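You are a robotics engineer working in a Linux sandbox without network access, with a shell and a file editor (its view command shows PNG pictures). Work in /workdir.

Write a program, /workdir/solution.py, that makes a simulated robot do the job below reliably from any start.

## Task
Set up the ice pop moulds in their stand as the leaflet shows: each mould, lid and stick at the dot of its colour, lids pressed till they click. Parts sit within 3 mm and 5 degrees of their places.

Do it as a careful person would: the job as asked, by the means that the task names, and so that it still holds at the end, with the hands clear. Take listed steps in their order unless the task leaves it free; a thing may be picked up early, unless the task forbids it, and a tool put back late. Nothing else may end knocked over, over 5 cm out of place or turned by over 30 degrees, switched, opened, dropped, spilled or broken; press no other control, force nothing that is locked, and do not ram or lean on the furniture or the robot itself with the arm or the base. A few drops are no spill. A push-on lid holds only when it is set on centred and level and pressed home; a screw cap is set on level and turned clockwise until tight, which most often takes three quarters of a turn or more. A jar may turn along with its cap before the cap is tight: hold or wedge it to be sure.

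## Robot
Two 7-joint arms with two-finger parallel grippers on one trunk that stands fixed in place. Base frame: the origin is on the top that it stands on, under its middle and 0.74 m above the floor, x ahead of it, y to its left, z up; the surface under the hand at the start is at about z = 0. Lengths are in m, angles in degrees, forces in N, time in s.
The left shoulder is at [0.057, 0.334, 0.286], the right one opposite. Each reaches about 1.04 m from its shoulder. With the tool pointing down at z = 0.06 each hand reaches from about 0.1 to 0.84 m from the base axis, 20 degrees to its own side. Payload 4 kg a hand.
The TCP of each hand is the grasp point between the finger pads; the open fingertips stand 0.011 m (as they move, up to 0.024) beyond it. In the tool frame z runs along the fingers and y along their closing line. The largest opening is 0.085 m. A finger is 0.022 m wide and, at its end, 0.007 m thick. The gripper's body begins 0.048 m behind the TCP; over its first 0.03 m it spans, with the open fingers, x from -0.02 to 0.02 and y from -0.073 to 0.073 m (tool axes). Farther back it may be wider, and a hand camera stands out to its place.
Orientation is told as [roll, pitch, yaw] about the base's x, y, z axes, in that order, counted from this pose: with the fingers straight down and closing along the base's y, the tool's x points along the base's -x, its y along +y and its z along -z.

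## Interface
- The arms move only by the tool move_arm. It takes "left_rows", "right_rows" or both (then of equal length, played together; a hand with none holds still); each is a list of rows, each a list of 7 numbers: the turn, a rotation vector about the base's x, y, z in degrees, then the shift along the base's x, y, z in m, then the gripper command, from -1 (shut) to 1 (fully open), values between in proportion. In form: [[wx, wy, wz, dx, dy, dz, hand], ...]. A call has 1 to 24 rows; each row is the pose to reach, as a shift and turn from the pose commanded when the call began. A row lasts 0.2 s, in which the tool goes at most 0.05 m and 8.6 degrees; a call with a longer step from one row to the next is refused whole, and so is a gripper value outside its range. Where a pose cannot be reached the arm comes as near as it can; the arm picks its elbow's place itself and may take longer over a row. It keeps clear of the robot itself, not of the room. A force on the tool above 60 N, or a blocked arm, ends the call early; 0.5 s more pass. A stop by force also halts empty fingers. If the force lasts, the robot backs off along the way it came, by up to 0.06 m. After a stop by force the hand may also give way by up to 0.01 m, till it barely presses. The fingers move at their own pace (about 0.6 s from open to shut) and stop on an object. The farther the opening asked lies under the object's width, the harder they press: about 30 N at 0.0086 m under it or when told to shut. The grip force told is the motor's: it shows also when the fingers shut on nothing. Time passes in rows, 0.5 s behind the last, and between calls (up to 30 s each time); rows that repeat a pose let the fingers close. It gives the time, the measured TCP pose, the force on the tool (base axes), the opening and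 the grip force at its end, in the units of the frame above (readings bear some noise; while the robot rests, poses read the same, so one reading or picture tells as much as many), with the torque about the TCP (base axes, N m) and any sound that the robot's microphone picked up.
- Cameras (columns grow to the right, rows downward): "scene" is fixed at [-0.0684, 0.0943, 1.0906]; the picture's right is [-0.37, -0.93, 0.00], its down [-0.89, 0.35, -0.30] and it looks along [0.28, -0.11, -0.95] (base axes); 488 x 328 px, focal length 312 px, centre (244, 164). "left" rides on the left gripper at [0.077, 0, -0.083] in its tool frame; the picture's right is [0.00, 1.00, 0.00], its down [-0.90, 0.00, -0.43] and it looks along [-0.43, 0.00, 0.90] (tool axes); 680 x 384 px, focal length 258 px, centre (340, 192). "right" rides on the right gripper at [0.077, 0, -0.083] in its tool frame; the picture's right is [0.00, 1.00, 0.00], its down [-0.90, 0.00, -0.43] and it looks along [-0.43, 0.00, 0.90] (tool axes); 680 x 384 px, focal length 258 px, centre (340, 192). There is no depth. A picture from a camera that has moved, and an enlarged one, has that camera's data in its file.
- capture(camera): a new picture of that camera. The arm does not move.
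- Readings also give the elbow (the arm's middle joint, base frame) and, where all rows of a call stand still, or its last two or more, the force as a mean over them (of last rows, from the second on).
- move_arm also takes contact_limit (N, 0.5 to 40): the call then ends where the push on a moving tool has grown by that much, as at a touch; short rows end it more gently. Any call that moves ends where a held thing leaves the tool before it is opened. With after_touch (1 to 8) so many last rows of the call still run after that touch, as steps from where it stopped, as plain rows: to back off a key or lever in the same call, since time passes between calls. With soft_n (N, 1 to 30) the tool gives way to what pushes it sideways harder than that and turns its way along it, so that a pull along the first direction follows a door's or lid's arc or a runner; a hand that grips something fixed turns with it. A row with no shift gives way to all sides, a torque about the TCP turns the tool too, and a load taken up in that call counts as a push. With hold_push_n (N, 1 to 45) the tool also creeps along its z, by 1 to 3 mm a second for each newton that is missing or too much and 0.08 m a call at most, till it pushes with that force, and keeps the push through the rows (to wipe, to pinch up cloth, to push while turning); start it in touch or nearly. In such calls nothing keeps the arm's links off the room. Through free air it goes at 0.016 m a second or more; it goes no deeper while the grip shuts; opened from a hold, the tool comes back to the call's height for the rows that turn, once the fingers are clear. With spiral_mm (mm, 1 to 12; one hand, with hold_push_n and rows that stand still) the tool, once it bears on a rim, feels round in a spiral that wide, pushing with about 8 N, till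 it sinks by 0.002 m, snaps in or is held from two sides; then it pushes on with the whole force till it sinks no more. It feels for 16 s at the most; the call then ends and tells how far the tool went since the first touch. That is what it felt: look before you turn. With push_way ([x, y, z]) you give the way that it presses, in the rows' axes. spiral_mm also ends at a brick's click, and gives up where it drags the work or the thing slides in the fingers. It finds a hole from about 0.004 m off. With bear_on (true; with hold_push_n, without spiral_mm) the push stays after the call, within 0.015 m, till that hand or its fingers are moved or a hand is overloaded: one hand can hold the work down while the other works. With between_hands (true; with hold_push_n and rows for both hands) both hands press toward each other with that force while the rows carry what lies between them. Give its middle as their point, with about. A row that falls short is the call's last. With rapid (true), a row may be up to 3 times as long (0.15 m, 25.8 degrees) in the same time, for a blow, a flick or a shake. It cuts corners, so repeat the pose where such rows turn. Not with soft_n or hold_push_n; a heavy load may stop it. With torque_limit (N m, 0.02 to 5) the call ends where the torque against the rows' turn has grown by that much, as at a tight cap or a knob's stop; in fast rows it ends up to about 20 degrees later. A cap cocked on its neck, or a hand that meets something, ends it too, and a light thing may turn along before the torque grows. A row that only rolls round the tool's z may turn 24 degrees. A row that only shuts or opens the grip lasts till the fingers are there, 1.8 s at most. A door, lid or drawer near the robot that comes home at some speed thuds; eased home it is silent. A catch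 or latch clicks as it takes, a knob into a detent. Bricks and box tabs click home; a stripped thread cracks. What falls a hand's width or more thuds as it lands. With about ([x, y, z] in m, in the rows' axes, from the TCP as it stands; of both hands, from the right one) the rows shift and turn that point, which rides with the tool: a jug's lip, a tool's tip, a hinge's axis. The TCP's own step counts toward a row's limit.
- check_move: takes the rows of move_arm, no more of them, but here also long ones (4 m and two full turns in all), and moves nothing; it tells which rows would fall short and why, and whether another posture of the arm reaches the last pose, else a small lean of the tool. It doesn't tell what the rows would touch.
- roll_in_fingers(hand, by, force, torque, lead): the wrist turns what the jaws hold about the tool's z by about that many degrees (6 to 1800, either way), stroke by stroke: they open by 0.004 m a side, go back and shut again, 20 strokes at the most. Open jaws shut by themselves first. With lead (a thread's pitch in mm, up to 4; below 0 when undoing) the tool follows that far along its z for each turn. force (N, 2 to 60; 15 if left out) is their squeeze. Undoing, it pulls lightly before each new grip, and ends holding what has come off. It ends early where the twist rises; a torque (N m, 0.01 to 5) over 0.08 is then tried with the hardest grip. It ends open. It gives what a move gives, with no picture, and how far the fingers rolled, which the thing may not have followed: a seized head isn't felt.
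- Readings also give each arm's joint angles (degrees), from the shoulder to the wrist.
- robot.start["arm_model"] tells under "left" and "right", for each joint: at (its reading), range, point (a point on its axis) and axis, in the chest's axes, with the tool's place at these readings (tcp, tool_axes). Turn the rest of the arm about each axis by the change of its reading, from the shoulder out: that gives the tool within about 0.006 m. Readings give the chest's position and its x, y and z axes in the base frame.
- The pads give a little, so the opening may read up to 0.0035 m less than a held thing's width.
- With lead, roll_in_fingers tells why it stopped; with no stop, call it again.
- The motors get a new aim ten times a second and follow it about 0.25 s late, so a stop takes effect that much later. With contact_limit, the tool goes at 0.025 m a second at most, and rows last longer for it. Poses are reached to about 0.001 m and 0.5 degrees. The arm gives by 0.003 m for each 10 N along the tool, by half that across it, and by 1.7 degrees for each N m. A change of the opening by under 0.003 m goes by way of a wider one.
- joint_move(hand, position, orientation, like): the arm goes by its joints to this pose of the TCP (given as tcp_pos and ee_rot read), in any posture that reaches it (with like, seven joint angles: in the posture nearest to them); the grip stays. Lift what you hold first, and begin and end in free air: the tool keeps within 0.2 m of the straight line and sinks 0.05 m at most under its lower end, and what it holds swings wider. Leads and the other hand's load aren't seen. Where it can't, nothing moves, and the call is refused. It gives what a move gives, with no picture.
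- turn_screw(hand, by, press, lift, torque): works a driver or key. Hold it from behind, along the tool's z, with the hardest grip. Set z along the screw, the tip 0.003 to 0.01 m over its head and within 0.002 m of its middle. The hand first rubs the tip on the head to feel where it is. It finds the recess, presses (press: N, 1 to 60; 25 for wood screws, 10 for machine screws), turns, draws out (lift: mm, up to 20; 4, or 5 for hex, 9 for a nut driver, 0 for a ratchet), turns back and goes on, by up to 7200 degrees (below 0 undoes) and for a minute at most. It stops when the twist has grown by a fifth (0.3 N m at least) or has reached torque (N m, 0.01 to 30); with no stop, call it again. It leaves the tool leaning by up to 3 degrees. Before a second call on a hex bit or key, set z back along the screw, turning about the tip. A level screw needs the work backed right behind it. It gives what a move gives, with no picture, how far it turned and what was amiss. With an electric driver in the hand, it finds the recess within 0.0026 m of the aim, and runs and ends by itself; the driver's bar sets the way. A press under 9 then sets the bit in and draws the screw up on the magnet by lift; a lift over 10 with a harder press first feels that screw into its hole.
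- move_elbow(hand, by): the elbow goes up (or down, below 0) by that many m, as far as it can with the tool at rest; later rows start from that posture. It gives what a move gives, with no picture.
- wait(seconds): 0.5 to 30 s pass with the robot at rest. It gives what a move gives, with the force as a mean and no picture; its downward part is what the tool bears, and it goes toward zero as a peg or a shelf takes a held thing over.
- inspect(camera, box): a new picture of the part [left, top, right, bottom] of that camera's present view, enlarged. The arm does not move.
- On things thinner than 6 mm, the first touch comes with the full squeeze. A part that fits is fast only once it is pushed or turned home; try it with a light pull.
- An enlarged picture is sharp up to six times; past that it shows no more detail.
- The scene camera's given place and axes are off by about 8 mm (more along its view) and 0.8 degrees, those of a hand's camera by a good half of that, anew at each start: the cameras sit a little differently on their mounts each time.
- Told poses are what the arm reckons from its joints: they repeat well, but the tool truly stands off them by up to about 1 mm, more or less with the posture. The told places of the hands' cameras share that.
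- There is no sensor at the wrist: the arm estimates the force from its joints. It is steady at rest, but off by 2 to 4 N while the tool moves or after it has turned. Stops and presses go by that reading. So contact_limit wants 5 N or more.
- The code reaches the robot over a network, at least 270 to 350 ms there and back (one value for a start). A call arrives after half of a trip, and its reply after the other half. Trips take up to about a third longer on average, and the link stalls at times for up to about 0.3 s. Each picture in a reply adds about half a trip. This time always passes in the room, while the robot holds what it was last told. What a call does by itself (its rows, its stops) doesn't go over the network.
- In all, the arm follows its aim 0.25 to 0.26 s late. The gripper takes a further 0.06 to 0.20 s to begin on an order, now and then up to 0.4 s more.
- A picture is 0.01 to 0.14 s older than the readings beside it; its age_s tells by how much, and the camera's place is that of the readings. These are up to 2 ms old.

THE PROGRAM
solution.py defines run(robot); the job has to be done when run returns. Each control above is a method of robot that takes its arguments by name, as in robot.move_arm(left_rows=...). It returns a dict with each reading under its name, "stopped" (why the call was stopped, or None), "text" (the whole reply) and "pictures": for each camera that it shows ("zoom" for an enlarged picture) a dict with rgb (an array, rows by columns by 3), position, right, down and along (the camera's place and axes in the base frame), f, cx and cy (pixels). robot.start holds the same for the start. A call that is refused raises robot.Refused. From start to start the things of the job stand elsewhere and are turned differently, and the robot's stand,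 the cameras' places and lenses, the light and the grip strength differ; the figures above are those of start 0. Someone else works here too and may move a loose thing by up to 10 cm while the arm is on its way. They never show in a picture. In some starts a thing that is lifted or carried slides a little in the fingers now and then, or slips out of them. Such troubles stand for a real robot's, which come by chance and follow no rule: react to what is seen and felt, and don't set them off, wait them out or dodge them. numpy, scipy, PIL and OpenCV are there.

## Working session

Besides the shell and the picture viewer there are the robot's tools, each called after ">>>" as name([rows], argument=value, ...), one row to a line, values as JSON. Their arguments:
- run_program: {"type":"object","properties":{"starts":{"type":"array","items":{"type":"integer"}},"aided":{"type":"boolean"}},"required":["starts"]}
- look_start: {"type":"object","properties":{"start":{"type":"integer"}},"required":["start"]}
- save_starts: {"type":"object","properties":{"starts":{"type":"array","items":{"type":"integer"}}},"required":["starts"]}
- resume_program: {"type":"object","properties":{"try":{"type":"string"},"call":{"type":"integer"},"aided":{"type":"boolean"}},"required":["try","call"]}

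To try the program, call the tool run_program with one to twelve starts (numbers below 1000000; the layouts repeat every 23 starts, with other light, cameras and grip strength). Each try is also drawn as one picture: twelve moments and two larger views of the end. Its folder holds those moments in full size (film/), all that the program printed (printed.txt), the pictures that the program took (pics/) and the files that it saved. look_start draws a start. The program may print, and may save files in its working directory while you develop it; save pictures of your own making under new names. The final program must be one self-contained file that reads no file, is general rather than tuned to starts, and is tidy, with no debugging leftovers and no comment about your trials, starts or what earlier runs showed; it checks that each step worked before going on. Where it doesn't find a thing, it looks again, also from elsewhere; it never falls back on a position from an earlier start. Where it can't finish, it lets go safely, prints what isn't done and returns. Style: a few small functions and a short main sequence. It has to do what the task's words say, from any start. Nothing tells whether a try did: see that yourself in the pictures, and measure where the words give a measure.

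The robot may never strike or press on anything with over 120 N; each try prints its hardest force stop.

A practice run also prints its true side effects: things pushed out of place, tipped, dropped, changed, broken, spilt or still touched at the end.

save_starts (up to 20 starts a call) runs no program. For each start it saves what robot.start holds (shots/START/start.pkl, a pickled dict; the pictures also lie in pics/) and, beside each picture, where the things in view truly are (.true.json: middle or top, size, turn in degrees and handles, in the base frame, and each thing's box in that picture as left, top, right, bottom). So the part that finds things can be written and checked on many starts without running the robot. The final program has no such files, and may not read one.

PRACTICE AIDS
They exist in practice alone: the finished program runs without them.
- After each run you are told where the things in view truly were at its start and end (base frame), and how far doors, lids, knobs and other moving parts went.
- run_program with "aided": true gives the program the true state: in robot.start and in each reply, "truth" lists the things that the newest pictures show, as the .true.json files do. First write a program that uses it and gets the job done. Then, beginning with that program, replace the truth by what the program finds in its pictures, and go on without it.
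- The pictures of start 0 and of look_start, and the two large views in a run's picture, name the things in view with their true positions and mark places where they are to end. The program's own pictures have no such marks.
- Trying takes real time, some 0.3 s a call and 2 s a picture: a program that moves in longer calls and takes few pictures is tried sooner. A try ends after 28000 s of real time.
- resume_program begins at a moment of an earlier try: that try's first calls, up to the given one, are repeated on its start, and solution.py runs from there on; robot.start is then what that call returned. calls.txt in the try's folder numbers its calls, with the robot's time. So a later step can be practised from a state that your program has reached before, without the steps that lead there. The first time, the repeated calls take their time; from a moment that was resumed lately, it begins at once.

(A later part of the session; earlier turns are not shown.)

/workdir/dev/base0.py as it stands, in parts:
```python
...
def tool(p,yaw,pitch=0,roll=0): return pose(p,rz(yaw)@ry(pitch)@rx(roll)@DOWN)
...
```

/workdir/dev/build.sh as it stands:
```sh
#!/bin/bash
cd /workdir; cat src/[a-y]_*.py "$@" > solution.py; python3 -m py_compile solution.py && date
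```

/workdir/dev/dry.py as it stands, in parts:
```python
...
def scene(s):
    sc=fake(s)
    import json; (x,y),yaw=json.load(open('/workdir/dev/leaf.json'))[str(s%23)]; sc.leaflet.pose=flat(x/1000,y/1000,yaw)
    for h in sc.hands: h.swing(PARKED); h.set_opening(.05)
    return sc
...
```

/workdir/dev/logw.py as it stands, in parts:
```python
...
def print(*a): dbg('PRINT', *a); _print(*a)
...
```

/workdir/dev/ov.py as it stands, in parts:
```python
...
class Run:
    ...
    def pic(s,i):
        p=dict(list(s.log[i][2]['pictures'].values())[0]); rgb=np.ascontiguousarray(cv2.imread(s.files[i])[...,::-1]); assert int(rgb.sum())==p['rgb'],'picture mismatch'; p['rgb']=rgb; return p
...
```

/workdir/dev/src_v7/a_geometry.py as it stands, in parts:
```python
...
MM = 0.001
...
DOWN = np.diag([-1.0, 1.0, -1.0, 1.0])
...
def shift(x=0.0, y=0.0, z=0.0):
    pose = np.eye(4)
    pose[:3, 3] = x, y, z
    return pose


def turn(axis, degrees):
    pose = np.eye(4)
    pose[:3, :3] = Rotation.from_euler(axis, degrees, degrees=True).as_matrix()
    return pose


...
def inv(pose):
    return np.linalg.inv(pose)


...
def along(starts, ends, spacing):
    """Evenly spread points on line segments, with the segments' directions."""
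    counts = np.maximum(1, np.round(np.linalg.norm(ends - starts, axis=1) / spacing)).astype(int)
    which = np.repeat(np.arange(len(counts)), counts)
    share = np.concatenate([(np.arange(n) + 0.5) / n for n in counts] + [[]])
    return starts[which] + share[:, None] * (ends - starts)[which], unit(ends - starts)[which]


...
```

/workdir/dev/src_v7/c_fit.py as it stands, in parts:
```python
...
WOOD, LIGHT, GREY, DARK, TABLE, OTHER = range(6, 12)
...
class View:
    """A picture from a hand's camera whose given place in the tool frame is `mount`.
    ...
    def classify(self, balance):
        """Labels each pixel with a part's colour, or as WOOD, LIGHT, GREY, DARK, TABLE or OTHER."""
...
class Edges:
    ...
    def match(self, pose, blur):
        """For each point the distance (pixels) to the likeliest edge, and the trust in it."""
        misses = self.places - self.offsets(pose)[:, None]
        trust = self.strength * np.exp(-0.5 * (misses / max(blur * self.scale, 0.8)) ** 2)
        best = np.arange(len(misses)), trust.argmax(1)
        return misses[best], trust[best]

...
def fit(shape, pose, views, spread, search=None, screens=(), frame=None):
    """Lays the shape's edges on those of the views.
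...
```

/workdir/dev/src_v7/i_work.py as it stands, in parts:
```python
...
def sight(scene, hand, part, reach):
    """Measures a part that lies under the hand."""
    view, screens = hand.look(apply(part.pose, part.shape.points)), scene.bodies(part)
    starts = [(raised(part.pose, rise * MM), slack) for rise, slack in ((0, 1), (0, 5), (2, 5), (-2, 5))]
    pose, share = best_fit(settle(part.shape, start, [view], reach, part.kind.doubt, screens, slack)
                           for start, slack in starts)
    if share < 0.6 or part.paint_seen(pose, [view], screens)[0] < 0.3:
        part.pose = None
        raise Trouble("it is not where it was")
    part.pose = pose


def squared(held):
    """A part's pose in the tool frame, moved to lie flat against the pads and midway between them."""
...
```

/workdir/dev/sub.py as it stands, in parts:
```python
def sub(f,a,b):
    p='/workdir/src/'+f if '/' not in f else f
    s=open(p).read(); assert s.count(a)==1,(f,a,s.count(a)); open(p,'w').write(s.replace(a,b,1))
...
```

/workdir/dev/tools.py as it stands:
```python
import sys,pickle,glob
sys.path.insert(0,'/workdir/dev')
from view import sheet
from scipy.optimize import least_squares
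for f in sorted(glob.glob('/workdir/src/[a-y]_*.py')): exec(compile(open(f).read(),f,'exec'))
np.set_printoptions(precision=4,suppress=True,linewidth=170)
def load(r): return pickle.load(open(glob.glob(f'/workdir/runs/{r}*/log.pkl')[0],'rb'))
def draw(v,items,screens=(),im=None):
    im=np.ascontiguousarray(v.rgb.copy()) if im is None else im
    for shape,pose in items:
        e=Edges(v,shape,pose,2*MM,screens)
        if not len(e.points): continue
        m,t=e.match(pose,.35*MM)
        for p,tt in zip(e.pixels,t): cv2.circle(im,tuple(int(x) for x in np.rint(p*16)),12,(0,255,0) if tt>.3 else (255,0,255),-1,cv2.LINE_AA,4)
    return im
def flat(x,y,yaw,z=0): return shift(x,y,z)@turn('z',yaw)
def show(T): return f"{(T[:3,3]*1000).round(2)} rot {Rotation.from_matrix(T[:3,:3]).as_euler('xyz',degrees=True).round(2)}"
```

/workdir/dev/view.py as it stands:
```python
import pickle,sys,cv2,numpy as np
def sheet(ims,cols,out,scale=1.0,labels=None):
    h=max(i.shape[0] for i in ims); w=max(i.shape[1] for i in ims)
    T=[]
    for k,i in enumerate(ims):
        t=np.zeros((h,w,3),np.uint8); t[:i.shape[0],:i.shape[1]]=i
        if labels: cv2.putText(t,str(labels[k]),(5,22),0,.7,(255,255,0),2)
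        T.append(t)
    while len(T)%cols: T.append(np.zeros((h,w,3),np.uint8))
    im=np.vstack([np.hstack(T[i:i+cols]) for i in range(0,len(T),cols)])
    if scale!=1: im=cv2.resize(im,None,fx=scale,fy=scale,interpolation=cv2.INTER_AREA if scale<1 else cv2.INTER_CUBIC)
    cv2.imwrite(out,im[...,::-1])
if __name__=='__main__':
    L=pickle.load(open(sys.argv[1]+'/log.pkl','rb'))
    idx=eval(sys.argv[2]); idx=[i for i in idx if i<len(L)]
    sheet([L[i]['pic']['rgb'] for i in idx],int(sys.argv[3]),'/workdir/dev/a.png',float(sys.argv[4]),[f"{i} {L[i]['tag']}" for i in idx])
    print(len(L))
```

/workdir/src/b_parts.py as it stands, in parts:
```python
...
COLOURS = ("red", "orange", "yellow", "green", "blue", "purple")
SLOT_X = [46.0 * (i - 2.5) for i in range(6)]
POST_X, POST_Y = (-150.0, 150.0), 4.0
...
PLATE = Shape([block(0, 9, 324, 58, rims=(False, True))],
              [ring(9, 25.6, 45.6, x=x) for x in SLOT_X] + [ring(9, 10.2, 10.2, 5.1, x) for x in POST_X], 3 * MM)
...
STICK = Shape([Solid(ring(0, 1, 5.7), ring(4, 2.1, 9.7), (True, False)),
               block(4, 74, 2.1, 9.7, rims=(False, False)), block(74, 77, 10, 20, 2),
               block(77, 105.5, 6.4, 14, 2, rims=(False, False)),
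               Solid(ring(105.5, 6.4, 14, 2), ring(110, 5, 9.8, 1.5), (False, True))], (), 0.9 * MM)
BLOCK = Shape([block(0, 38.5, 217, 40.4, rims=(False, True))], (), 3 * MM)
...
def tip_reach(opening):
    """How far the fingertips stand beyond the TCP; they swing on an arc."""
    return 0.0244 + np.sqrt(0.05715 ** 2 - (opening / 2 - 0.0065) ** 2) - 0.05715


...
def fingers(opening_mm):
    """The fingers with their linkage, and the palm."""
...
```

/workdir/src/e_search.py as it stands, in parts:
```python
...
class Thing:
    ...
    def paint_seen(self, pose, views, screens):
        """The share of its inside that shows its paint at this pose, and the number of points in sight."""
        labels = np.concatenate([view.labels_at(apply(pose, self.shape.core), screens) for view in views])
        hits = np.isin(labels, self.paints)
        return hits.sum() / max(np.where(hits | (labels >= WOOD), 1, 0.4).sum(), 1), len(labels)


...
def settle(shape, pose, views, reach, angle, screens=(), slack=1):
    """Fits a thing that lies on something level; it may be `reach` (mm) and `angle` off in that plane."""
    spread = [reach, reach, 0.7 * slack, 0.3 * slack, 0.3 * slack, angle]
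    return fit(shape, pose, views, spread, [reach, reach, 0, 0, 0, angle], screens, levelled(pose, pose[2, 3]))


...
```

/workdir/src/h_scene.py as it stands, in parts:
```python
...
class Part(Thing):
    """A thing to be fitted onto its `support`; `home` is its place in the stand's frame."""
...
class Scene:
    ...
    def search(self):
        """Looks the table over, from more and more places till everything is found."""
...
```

View /workdir/dev/a.png

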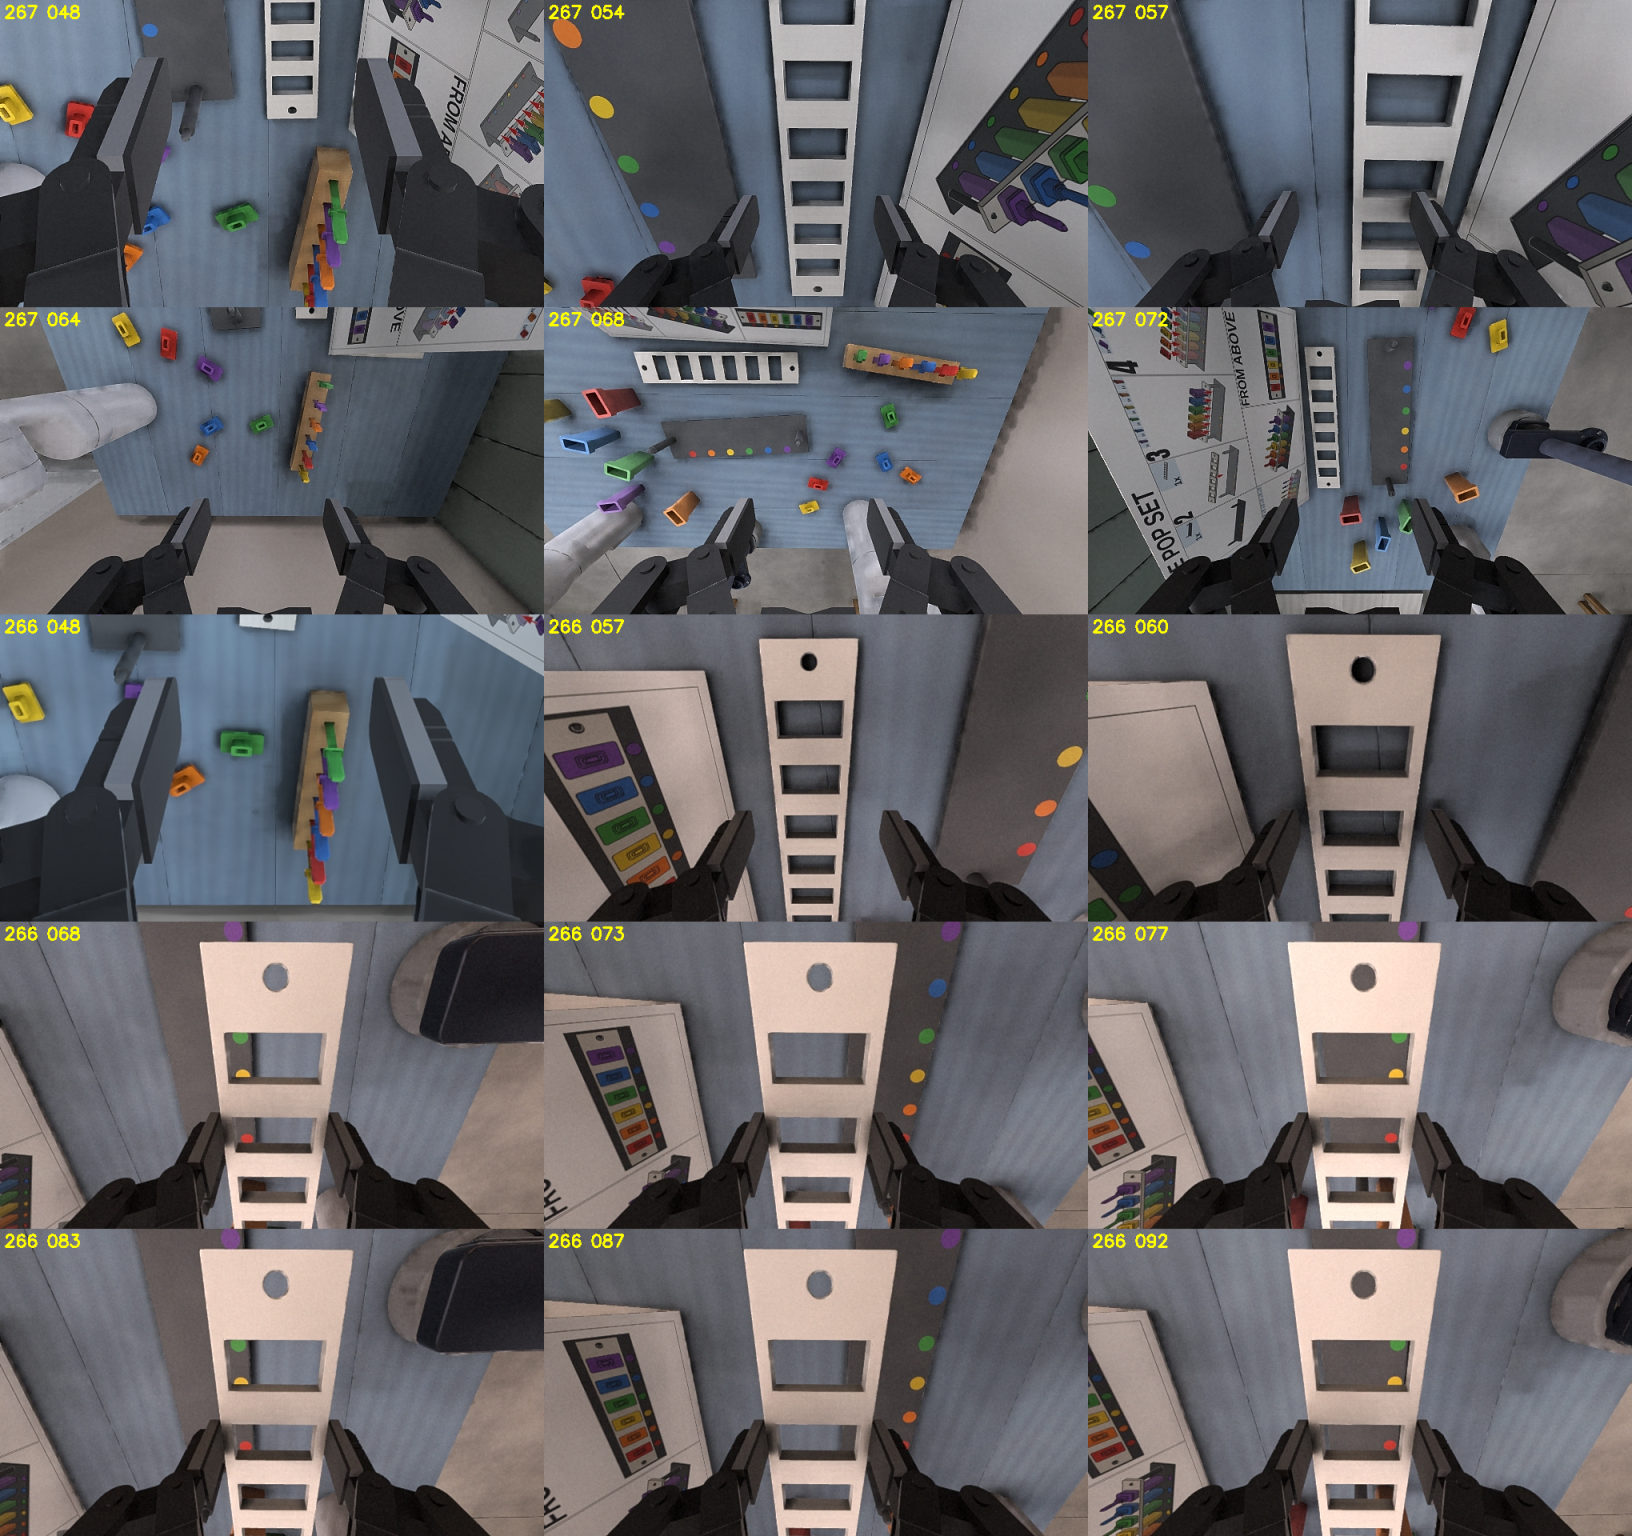

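```bash
cd /workdir; cp solution.py dev/final_028.py; cp -r src dev/src_v8; dev/build.sh dev/logw.py
```

```text
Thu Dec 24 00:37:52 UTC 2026
```

>>> run_program(starts=[266,260])

```text
start 266: the program ran to its end; ended at 991 s after 526 calls; force stops 0; side effects: none; picture: runs/029_start266/film.png
truly, at the start (base frame, m): mould stand middle [0.237, 0.065, 0.043], turned -92.0 degrees; slotted plate middle [0.389, 0.088, 0.005], turned -96.0 degrees; red mould middle [0.354, 0.307, 0.042], turned 50.0 degrees; red stick middle [0.426, -0.323, 0.06], turned -95.0 degrees; orange mould middle [0.204, 0.28, 0.042], turned -108.0 degrees; orange stick middle [0.432, -0.249, 0.06], turned -95.0 degrees; yellow mould middle [0.291, 0.506, 0.042], turned -9.0 degrees; yellow stick middle [0.424, -0.357, 0.06], turned -95.0 degrees; green mould middle [0.172, 0.4, 0.042], turned -98.0 degrees; green stick middle [0.438, -0.176, 0.06], turned -95.0 degrees; blue mould middle [0.382, 0.415, 0.042], turned 68.0 degrees; blue stick middle [0.429, -0.286, 0.06], turned -95.0 degrees; purple mould middle [0.229, 0.465, 0.042], turned -96.0 degrees; purple stick middle [0.435, -0.212, 0.06], turned -95.0 degrees; red lid middle [0.238, -0.219, 0.011], turned 91.0 degrees; orange lid middle [0.266, -0.287, 0.011], turned 123.0 degrees
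truly, at the end (base frame, m): mould stand middle [0.237, 0.065, 0.043], turned -92.0 degrees; slotted plate middle [0.241, 0.065, 0.079], turned -92.0 degrees; red mould middle [0.244, 0.18, 0.053], turned -92.0 degrees; orange mould middle [0.243, 0.134, 0.053], turned -92.0 degrees; yellow mould middle [0.241, 0.088, 0.053], turned -92.0 degrees; green mould middle [0.239, 0.042, 0.053], turned 88.0 degrees; blue mould middle [0.238, -0.004, 0.053], turned -92.0 degrees; blue stick middle [0.239, -0.003, 0.092], turned -92.0 degrees; purple mould middle [0.237, -0.051, 0.053], turned 88.0 degrees; purple stick middle [0.237, -0.051, 0.092], turned -92.0 degrees; red lid middle [0.244, 0.18, 0.1], turned 88.0 degrees; orange lid middle [0.243, 0.134, 0.1], turned -92.0 degrees; yellow lid middle [0.241, 0.088, 0.1], turned -92.0 degrees; green lid middle [0.239, 0.042, 0.1], turned -92.0 degrees; blue lid middle [0.238, -0.004, 0.1], turned -92.0 degrees; purple lid middle [0.237, -0.051, 0.1], turned -92.0 degrees
plate: it slipped out of the fingers
purple lid: it is not between the fingers
All parts are in place.
t 990 real 1595 cpu 83 calls 526

start 260: the program ran to its end; ended at 803 s after 452 calls; force stops 0; side effects: none; picture: runs/029_start260/film.png
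truly, at the start (base frame, m): mould stand middle [0.272, -0.206, 0.043], turned -93.0 degrees; slotted plate middle [0.395, -0.147, 0.005], turned -91.0 degrees; red mould middle [0.3, 0.009, 0.042], turned 15.0 degrees; red stick middle [0.522, -0.514, 0.06], turned -62.0 degrees; orange mould middle [0.082, -0.076, 0.042], turned -141.0 degrees; orange stick middle [0.487, -0.449, 0.06], turned -62.0 degrees; yellow mould middle [0.273, 0.206, 0.042], turned -18.0 degrees; yellow stick middle [0.538, -0.544, 0.06], turned -62.0 degrees; green mould middle [0.228, 0.127, 0.042], turned -36.0 degrees; green stick middle [0.451, -0.384, 0.06], turned -62.0 degrees; blue mould middle [0.303, 0.093, 0.042], turned 174.0 degrees; blue stick middle [0.504, -0.481, 0.06], turned -62.0 degrees; purple mould middle [0.158, 0.062, 0.042], turned -82.0 degrees; purple stick middle [0.469, -0.416, 0.06], turned -62.0 degrees; red lid middle [0.244, -0.473, 0.011], turned -95.0 degrees; orange lid middle [0.275, -0.567, 0.011], turned 23.0 degrees
truly, at the end (base frame, m): mould stand middle [0.272, -0.206, 0.043], turned -93.0 degrees; slotted plate middle [0.276, -0.205, 0.079], turned -93.0 degrees; red mould middle [0.282, -0.09, 0.053], turned 87.0 degrees; red stick middle [0.282, -0.089, 0.092], turned -93.0 degrees; orange mould middle [0.279, -0.137, 0.053], turned -93.0 degrees; orange stick middle [0.28, -0.137, 0.092], turned -93.0 degrees; yellow mould middle [0.277, -0.183, 0.053], turned -93.0 degrees; yellow stick middle [0.277, -0.183, 0.092], turned -93.0 degrees; green mould middle [0.275, -0.229, 0.053], turned -93.0 degrees; green stick middle [0.275, -0.229, 0.092], turned -93.0 degrees; blue mould middle [0.273, -0.273, 0.053], turned 87.0 degrees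; blue stick middle [0.274, -0.273, 0.092], turned -93.0 degrees; purple mould middle [0.271, -0.32, 0.053], turned -93.0 degrees; purple stick middle [0.272, -0.32, 0.092], turned -92.0 degrees; red lid middle [0.282, -0.09, 0.1], turned -93.0 degrees; orange lid middle [0.279, -0.137, 0.1], turned 87.0 degrees
All parts are in place.
t 803 real 1359 cpu 58 calls 452
```

```bash
cd /workdir/dev; grep -E "fit_pads|calibrate|choose ==== plate|measure_load|fit PLATE" ../runs/029_start266/notes.txt | head -22 | cut -c1-170; cat > g8.py <<'E'
from tools import *
import json
def views(run,logrun,side,names,opening):
    S=pickle.load(open(f'/workdir/runs/{logrun}/log.pkl','rb'))['states']; S=S[min(S)]
    corr,bal,_=S['hands'][side=='right']
    out=[]
    for n in names:
        f=glob.glob(f'/workdir/runs/{run}/pics/{n:03d}_*.png')[0]; j=json.load(open(f[:-4]+'.json'))
        if not out: print(j)
        out.append((f,j))
    return out,np.array(corr),np.array(bal),S
if __name__=='__main__':
    views('028_start266','029_start266','left',[57],.072)
E
python3 g8.py; ls ../runs/028_start266/pics | sort -n | sed -n 26,40p | tr '\n' ' '
```

```text
[19 t56] fit_pads [-1.3, -3.5, 4.6] r[0.2, -0.0, -0.0] 0.87
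[34 t97] fit_pads [-0.1, -4.2, -2.8] r[0.2, -0.1, 0.0] 0.85
[34 t97] calibrate [-1.3, -3.6, 4.6] r[0.1, -0.0, 0.0]
[34 t97] calibrate [-0.4, -4.2, -2.7] r[0.2, -0.0, -0.1]
[34 t97] choose ==== plate left w58 o72 lean0 cost1.1 at [388.5, 88.4, 0.0] r[0.0, 0.0, 83.9] 
[41 t131] fit PLATE v1 0.97 d[-0.2, -0.4, -0.4] r[0.0, -0.1, 0.0]
[43 t135] fit PLATE v1 1.00 d[0.1, -0.0, 0.0] r[-0.0, -0.1, -0.0]
[73 t202] choose ==== plate left w58 o72 lean0 cost1.8 at [387.9, 89.1, -0.2] r[0.1, 0.0, -96.4] 
[78 t213] fit PLATE v1 0.93 d[0.3, 0.6, -0.2] r[-0.0, 0.1, -0.0]
[80 t216] fit PLATE v1 0.99 d[0.1, -0.0, -0.2] r[-0.1, 0.0, -0.0]
[95 t236] fit PLATE v1 0.98 d[-0.1, 0.0, -0.2] r[-0.1, 0.1, 0.2]
[95 t236] measure_load [-0.5, -0.0, 21.8] r[179.9, -0.3, -0.2] q[54.0, 16.0, -2.0, 123.0, 1.0, 41.0, 35.0]
[97 t239] fit PLATE v1 0.98 d[-0.0, 0.0, 0.0] r[-0.2, 0.0, 0.2]
[97 t239] measure_load [-0.5, -0.0, 21.8] r[179.8, -0.4, -0.2] q[54.0, 20.0, -2.0, 126.0, 1.0, 34.0, 35.0]
[99 t240] fit PLATE v1 0.99 d[0.0, 0.0, -0.0] r[-0.2, 0.0, 0.2]
[99 t240] measure_load [-0.5, -0.0, 21.8] r[179.8, -0.4, -0.2] q[54.0, 20.0, -2.0, 125.0, 1.0, 35.0, 35.0]
[103 t246] fit PLATE v1 0.90 d[-0.5, -0.2, -0.1] r[-0.2, -0.0, 0.1]
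[117 t270] measure_load [17.1, 0.0, 96.1] r[180.0, -12.0, 179.9] q[41.0, 5.0, -10.0, 122.0, 10.0, 63.0, 36.0]
[117 t270] fit PLATE v1 0.87 d[-0.1, -0.1, -0.2] r[-0.0, -0.1, 0.0]
[117 t270] fit PLATE v1 0.87 d[-0.1, -0.2, -0.2] r[-0.0, -0.1, 0.0]
[117 t270] fit PLATE v1 0.87 d[-0.1, -0.2, -0.2] r[-0.0, -0.1, 0.0]
[119 t274] measure_load [17.3, -0.1, 96.0] r[179.9, -12.0, -179.9] q[41.0, 7.0, -10.0, 126.0, 11.0, 56.0, 34.0]
{'position': [0.3798, 0.0128, 0.1554], 'right': [-0.9936, 0.1133, 0.0], 'down': [0.1025, 0.8987, 0.4265], 'along': [0.0484, 0.4238, -0.9045], 'f': 259.1, 'cx': 338.5, 'cy': 192.9, 'age_s': 0.045}
048_zoom.png 057_zoom.json 057_zoom.png 060_zoom.json 060_zoom.png 068_left.json 068_left.png 073_left.json 073_left.png 077_zoom.json 077_zoom.png 083_left.json 083_left.png 087_left.json 087_left.png 
```

```bash
cd /workdir/dev; cat > g8.py <<'E'
from tools import *
import json
def views(run,logrun,side,names):
    S=pickle.load(open(f'/workdir/runs/{logrun}/log.pkl','rb'))['states']; S=S[min(S)]
    corr,bal,_=S['hands'][side=='right']
    out=[]
    for n,opening in names:
        f=glob.glob(f'/workdir/runs/{run}/pics/{n:03d}_*.png')[0]; j=json.load(open(f[:-4]+'.json'))
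        v=View({**j,'rgb':cv2.imread(f)[...,::-1].copy()}); v.camera=v.nominal@np.array(corr); v.classify(np.array(bal)); v.screens=[(fingers(opening),v.tool)]; out.append(v)
    return out,S
if __name__=='__main__':
    vs,S=views('028_start266','029_start266','left',[(57,72),(60,72),(77,58),(92,58),(97,58),(125,72)])
    p0=np.array(S['things']['plate'][0]); ims=[]
    for v in vs[:2]:
        p,sh=settle(PLATE,p0,[v],8,2); print(show(p),sh,show(inv(v.tool)@p)); ims.append(draw(v,[(PLATE,p)]))
    held=inv(vs[1].tool)@p
    for v in vs[2:5]:
        pivot=v.tool@shift(0,0,tip_reach(.058)-6*MM); last=inv(pivot)@v.tool@squared(held)
        fs=[fit(PLATE,pivot@turn('y',a)@last,[v],[3,.7,3,.5,4,.4],s,(),pivot) for a,s in [(0,None)]+[(a,[10,0,10,0,5,0]) for a in (0,8,-8)]]
        print([round(f[1],2) for f in fs]); p,sh=max(fs,key=lambda f:f[1]); print(show(inv(v.tool)@p)); ims.append(draw(v,[(PLATE,p)]))
    v=vs[5]; p,sh=settle(PLATE,p0,[v],8,2); print(show(p),sh); ims.append(draw(v,[(PLATE,p)]))
    sheet(ims,3,'/workdir/dev/a.png',.8,list(range(6)))
E
python3 g8.py
```

```text
[392.44  83.79  -0.06] rot [ 0.01 -0.09 83.69] 0.6382706774701957 [ 4.25 -4.51 71.84] rot [-179.99    0.34  179.81]
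[392.51  83.72  -0.22] rot [-0.01 -0.19 83.65] 0.614020461241142 [-0.28 -0.4  21.78] rot [-179.7     0.14 -179.7 ]
[np.float64(0.56), np.float64(0.56), np.float64(0.57), np.float64(0.41)]
[-0.49 -0.03 22.16] rot [-179.89    0.35 -179.7 ]
[np.float64(0.56), np.float64(0.56), np.float64(0.57), np.float64(0.28)]
[-0.47 -0.03 22.16] rot [-179.92    0.33 -179.71]
[np.float64(0.56), np.float64(0.56), np.float64(0.38), np.float64(0.4)]
[-0.45 -0.03 22.11] rot [-179.86    0.25 -179.69]
[390.48  86.82   0.25] rot [ 0.02 -0.23 83.26] 0.25195529843212217
```

View /workdir/dev/a.png

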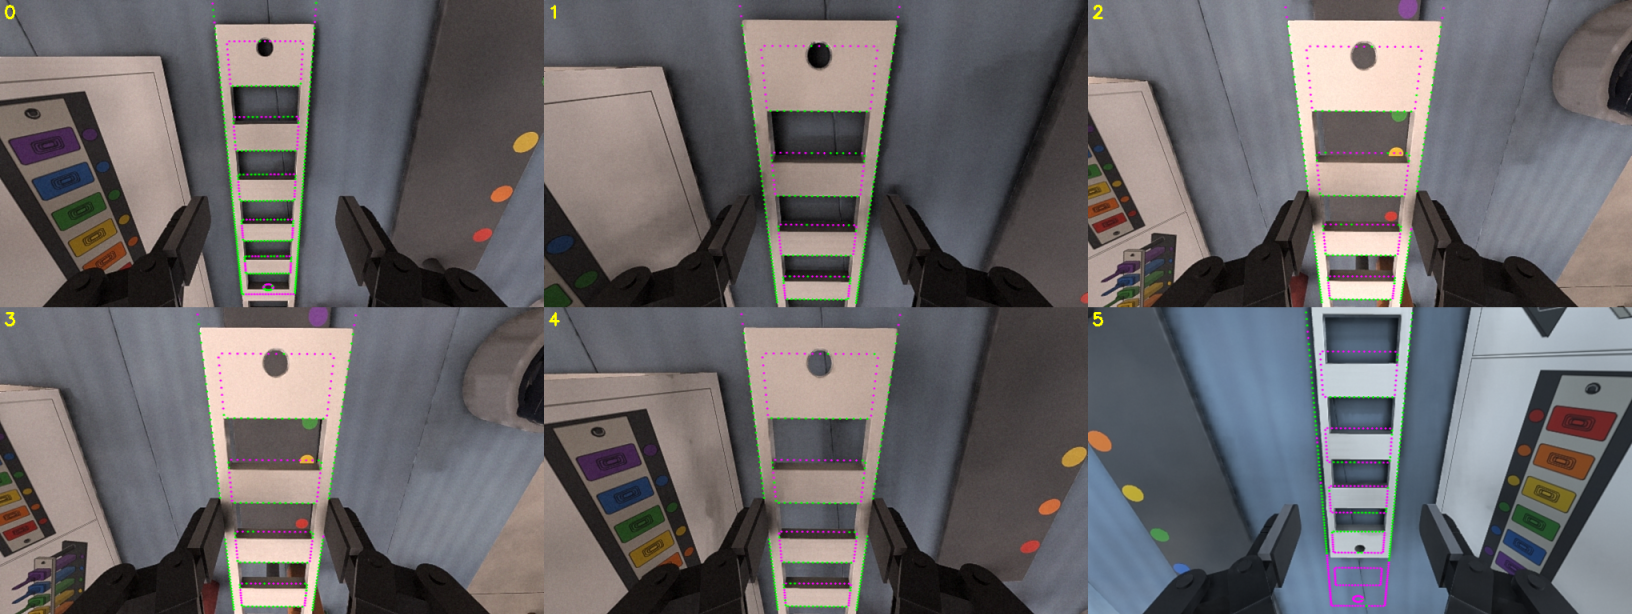

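```bash
cd /workdir/dev; ls ../runs/028_start260/pics | grep png | sort -n | tail -42 | tr '\n' ' '; echo; python3 - <<'E'
import re,glob,collections,numpy as np
S=collections.defaultdict(list)
for f in glob.glob('/workdir/runs/02[3-9]_*/notes.txt'):
    L=open(f).read().split('\n')
    for i,l in enumerate(L):
        m=re.search(r'choose ==== (?:\w+ )?(plate|mould|lid|stick) ',l)
        if m:
            by=collections.OrderedDict()
            for k in L[i+1:i+14]:
                if 'choose' in k or 'PRINT' in k or 'measure_load' in k: break
                q=re.match(r'\[(\d+) .*fit (\w+) v1 ([\d.]+)',k)
                if q: by.setdefault(q.group(1),[]).append(float(q.group(3)))
            v=[max(x) for x in by.values()][:2]
            if len(v)==2: S[m.group(1)].append(v)
for k,v in S.items():
    v=np.array(v); print(k,len(v),np.sort(v[:,0])[:8],np.sort(v[:,1])[:8])
E
```

```text
395_zoom.png 399_zoom.png 401_zoom.png 407_right.png 408_zoom.png 410_zoom.png 415_zoom.png 419_zoom.png 421_zoom.png 427_right.png 428_zoom.png 430_zoom.png 435_zoom.png 441_zoom.png 446_right.png 449_right.png 453_right.png 456_right.png 462_zoom.png 464_zoom.png 471_right.png 472_zoom.png 474_zoom.png 478_zoom.png 482_zoom.png 484_zoom.png 491_right.png 492_zoom.png 494_zoom.png 498_zoom.png 502_zoom.png 504_zoom.png 510_right.png 511_zoom.png 513_zoom.png 518_zoom.png 522_zoom.png 524_zoom.png 530_right.png 531_zoom.png 533_zoom.png 537_zoom.png 
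plate 55 [0.91 0.91 0.93 0.93 0.93 0.95 0.95 0.95] [0.85 0.88 0.88 0.88 0.89 0.91 0.92 0.93]
mould 322 [0.76 0.83 0.85 0.85 0.85 0.86 0.87 0.87] [0.77 0.77 0.82 0.83 0.83 0.83 0.84 0.84]
lid 316 [0.85 0.85 0.86 0.86 0.86 0.87 0.88 0.89] [0.   0.01 0.04 0.06 0.06 0.2  0.76 0.79]
stick 316 [0.81 0.81 0.82 0.82 0.84 0.84 0.85 0.85] [0.76 0.81 0.83 0.87 0.88 0.88 0.88 0.89]
```

```bash
cd /workdir/dev; cat > g9.py <<'E'
from g8 import *
vs,S=views('028_start260','029_start260','right',[(441,20),(462,20),(464,20)])
T={k:np.array(v[0]) for k,v in S['things'].items() if v[0] is not None}
print(show(T['block'])); [print(c,show(T[c+' stick'])) for c in COLOURS]
screens=[(BLOCK,T['block'])]+[(STICK,T[c+' stick']) for c in ('green','blue','purple')]
ims=[]
for v in vs:
    print('tool',show(v.tool@DOWN))
    p,sh=settle(STICK,T['yellow stick'],[v],8,1,screens); print(show(p),sh); ims.append(draw(v,[(STICK,p)],screens))
sheet(ims,3,'/workdir/dev/a.png',.8,list(range(3)))
E
python3 g9.py
```

```text
[ 496.3  -466.95    0.  ] rot [  0.     0.   118.02]
red [ 521.25 -513.24    5.  ] rot [  0.     0.   118.01]
orange [ 486.58 -449.23    5.  ] rot [  0.    0.  117.6]
yellow [ 536.87 -541.98    5.  ] rot [  0.     0.   117.52]
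green [ 450.87 -382.94    5.  ] rot [  0.     0.   117.74]
blue [ 503.28 -480.28    5.  ] rot [  0.     0.   118.58]
purple [ 468.31 -415.25    5.  ] rot [  0.     0.   117.53]
tool [ 538.84 -541.75  168.65] rot [  -0.05    0.03 -151.8 ]
[ 538.78 -543.14    4.98] rot [  0.08   0.37 118.18] 0.649067386367553
tool [ 540.77 -545.55  167.42] rot [   0.07   -0.01 -151.78]
[ 538.72 -543.      4.99] rot [  0.05   0.23 116.86] 0.6436860989926886
tool [ 539.09 -541.04  120.07] rot [   2.71   -0.28 -151.42]
[ 537.56 -541.32    4.68] rot [ -0.01  -0.25 117.67] 0.5667896181235522
```

View /workdir/dev/a.png

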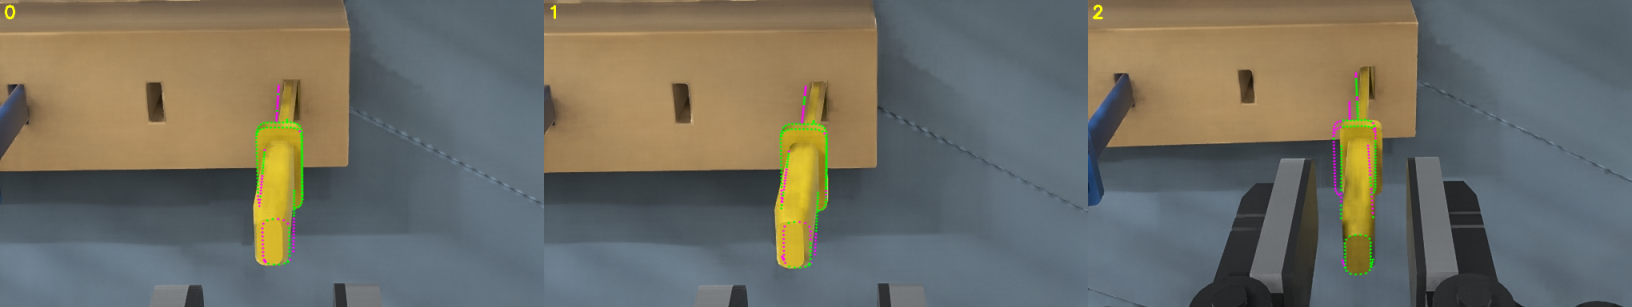

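```bash
cd /workdir/dev; cat > g10.py <<'E'
from ov import *
for name in sorted(n.split('/')[-1] for n in glob.glob('/workdir/runs/027_*'))[:12]:
    r=Run(name); fs=[f for f in r.d['fits'] if f[1]=='PLATE'][:1]
    for m,_,pose,share,cam in fs:
        v=View(r.pic(m-1)); v.camera=cam; v.screens=[(fingers(72),v.tool)]
        print(name,round(share,2),[round(float(settle(PLATE,pose@shift(k*.046),[v],8,2)[1]),2) for k in (-2,-1,1,2)])
E
python3 g10.py
```

```text
027_start245 0.9 [0.73, 0.78, 0.78, 0.74]
027_start246 0.99 [0.73, 0.82, 0.89, 0.87]
027_start247 0.99 [0.67, 0.85, 0.88, 0.76]
027_start248 0.98 [0.67, 0.82, 0.83, 0.82]
027_start249 0.99 [0.79, 0.82, 0.85, 0.69]
027_start250 0.98 [0.72, 0.86, 0.85, 0.78]
027_start251 0.97 [0.76, 0.86, 0.8, 0.71]
027_start252 0.96 [0.69, 0.81, 0.84, 0.76]
027_start253 0.96 [0.77, 0.88, 0.86, 0.71]
027_start254 0.99 [0.7, 0.8, 0.92, 0.81]
027_start255 0.98 [0.68, 0.8, 0.83, 0.73]
027_start256 0.96 [0.86, 0.83, 0.82, 0.67]
```

```bash
cd /workdir/dev; grep -n "SLOT_X =" ../src/*.py; python3 - <<'E'
from sub import *
sub('b_parts.py','SLOT_X = [46.0 * (i - 2.5) for i in range(6)]','SLOT_PITCH = 46.0\nSLOT_X = [SLOT_PITCH * (i - 2.5) for i in range(6)]')
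sub('i_work.py','"""Measures a part that lies under the hand."""','"""Measures a part that lies under the hand; the plate must not match better whole slots further along."""')
sub('i_work.py','''    if share < 0.6 or part.paint_seen(pose, [view], screens)[0] < 0.3:
''','''    rivals = [pose @ shift(slots * SLOT_PITCH * MM) for slots in (-2, -1, 1, 2) if part is scene.plate]
    least = max([0.6] + [settle(part.shape, rival, [view], 3, 1, screens)[1] - 0.03 for rival in rivals])
    if share < least or part.paint_seen(pose, [view], screens)[0] < 0.3:
''')
E
cat > g10.py <<'E'
from ov import *
import types
G=globals()
def test(v,pose,reach):
    part=Part('plate',LIGHT,None); part.pose=pose
    sc=types.SimpleNamespace(plate=part,bodies=lambda *a:[]); hand=types.SimpleNamespace(look=lambda p:v)
    try: sight(sc,hand,part,reach); return 'ok'
    except Trouble: return '--'
for name in sorted(n.split('/')[-1] for n in glob.glob('/workdir/runs/02[57]_*')):
    r=Run(name); seen=[]; row=[]
    bal=r.d['states'][min(r.d['states'])]['hands']
    for m,nm,pose,share,cam in r.d['fits']:
        if nm!='PLATE' or m in seen or len(seen)>1: continue
        seen.append(m); v=View(r.pic(m-1)); v.camera=cam; v.screens=[(fingers(72),v.tool)]
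        v.classify(np.array(bal[r.log[m-1][1]['camera']=='right'][1]))
        row.append(' '.join(test(v,pose@shift(k*.046),8 if len(seen)==1 else 3) for k in (0,-2,-1,1,2)))
    print(name,row,flush=True)
E
time python3 g10.py
```

```text
../src/b_parts.py:6:SLOT_X = [46.0 * (i - 2.5) for i in range(6)]
025_start106 ['ok -- -- -- --', 'ok -- ok -- --']
025_start226 ['ok -- -- -- --', 'ok -- -- -- --']
025_start231 ['ok -- -- ok --', 'ok -- -- ok --']
025_start236 ['ok -- -- -- --', 'ok -- ok -- --']
025_start237 ['ok -- -- -- --', 'ok -- -- ok --']
025_start238 ['ok -- -- -- --', 'ok -- ok ok --']
025_start239 ['ok -- -- -- --', 'ok -- ok ok --']
025_start240 ['ok -- -- -- --', 'ok -- ok ok --']
025_start241 ['ok -- -- -- --', 'ok -- ok ok --']
025_start242 ['ok -- -- -- --', 'ok -- ok -- --']
025_start243 ['ok -- -- -- --', 'ok -- ok ok ok']
025_start244 ['ok -- -- -- --', 'ok -- ok -- --']
027_start245 ['ok -- -- -- --', 'ok -- ok ok --']
027_start246 ['ok -- -- -- --', 'ok -- ok ok --']
027_start247 ['ok -- -- -- --', 'ok -- ok ok --']
027_start248 ['ok -- -- -- --', 'ok -- ok -- --']
027_start249 ['ok -- -- -- --', 'ok -- -- -- --']
027_start250 ['ok -- -- -- --', 'ok -- -- -- --']
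027_start251 ['ok -- -- -- --', 'ok -- ok ok --']
027_start252 ['ok -- -- -- --', 'ok -- ok ok --']
027_start253 ['ok -- -- -- --', 'ok -- ok ok --']
027_start254 ['ok -- -- -- --', 'ok -- ok -- --']
027_start255 ['ok -- -- -- --', 'ok -- ok ok --']
027_start256 ['ok -- -- -- --', 'ok -- ok ok --']
real	1m11.964s
user	2m18.902s
sys	0m2.789s
```

```bash
cd /workdir; dev/build.sh; wc solution.py; awk 'length>120' solution.py | wc -l; diff solution.py dev/final_028.py; python3 -c "import ast;ast.parse(open('solution.py').read())"; grep -n "open(\|pickle\|imwrite\|save" solution.py
```

```text
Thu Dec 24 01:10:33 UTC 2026
 1762 11059 88940 solution.py
0
195,196c195
< SLOT_PITCH = 46.0
< SLOT_X = [SLOT_PITCH * (i - 2.5) for i in range(6)]
---
> SLOT_X = [46.0 * (i - 2.5) for i in range(6)]
1509c1508
<     """Measures a part that lies under the hand; the plate must not match better whole slots further along."""
---
>     """Measures a part that lies under the hand."""
1514,1516c1513
<     rivals = [pose @ shift(slots * SLOT_PITCH * MM) for slots in (-2, -1, 1, 2) if part is scene.plate]
<     least = max([0.6] + [settle(part.shape, rival, [view], 3, 1, screens)[1] - 0.03 for rival in rivals])
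<     if share < least or part.paint_seen(pose, [view], screens)[0] < 0.3:
---
>     if share < 0.6 or part.paint_seen(pose, [view], screens)[0] < 0.3:
```

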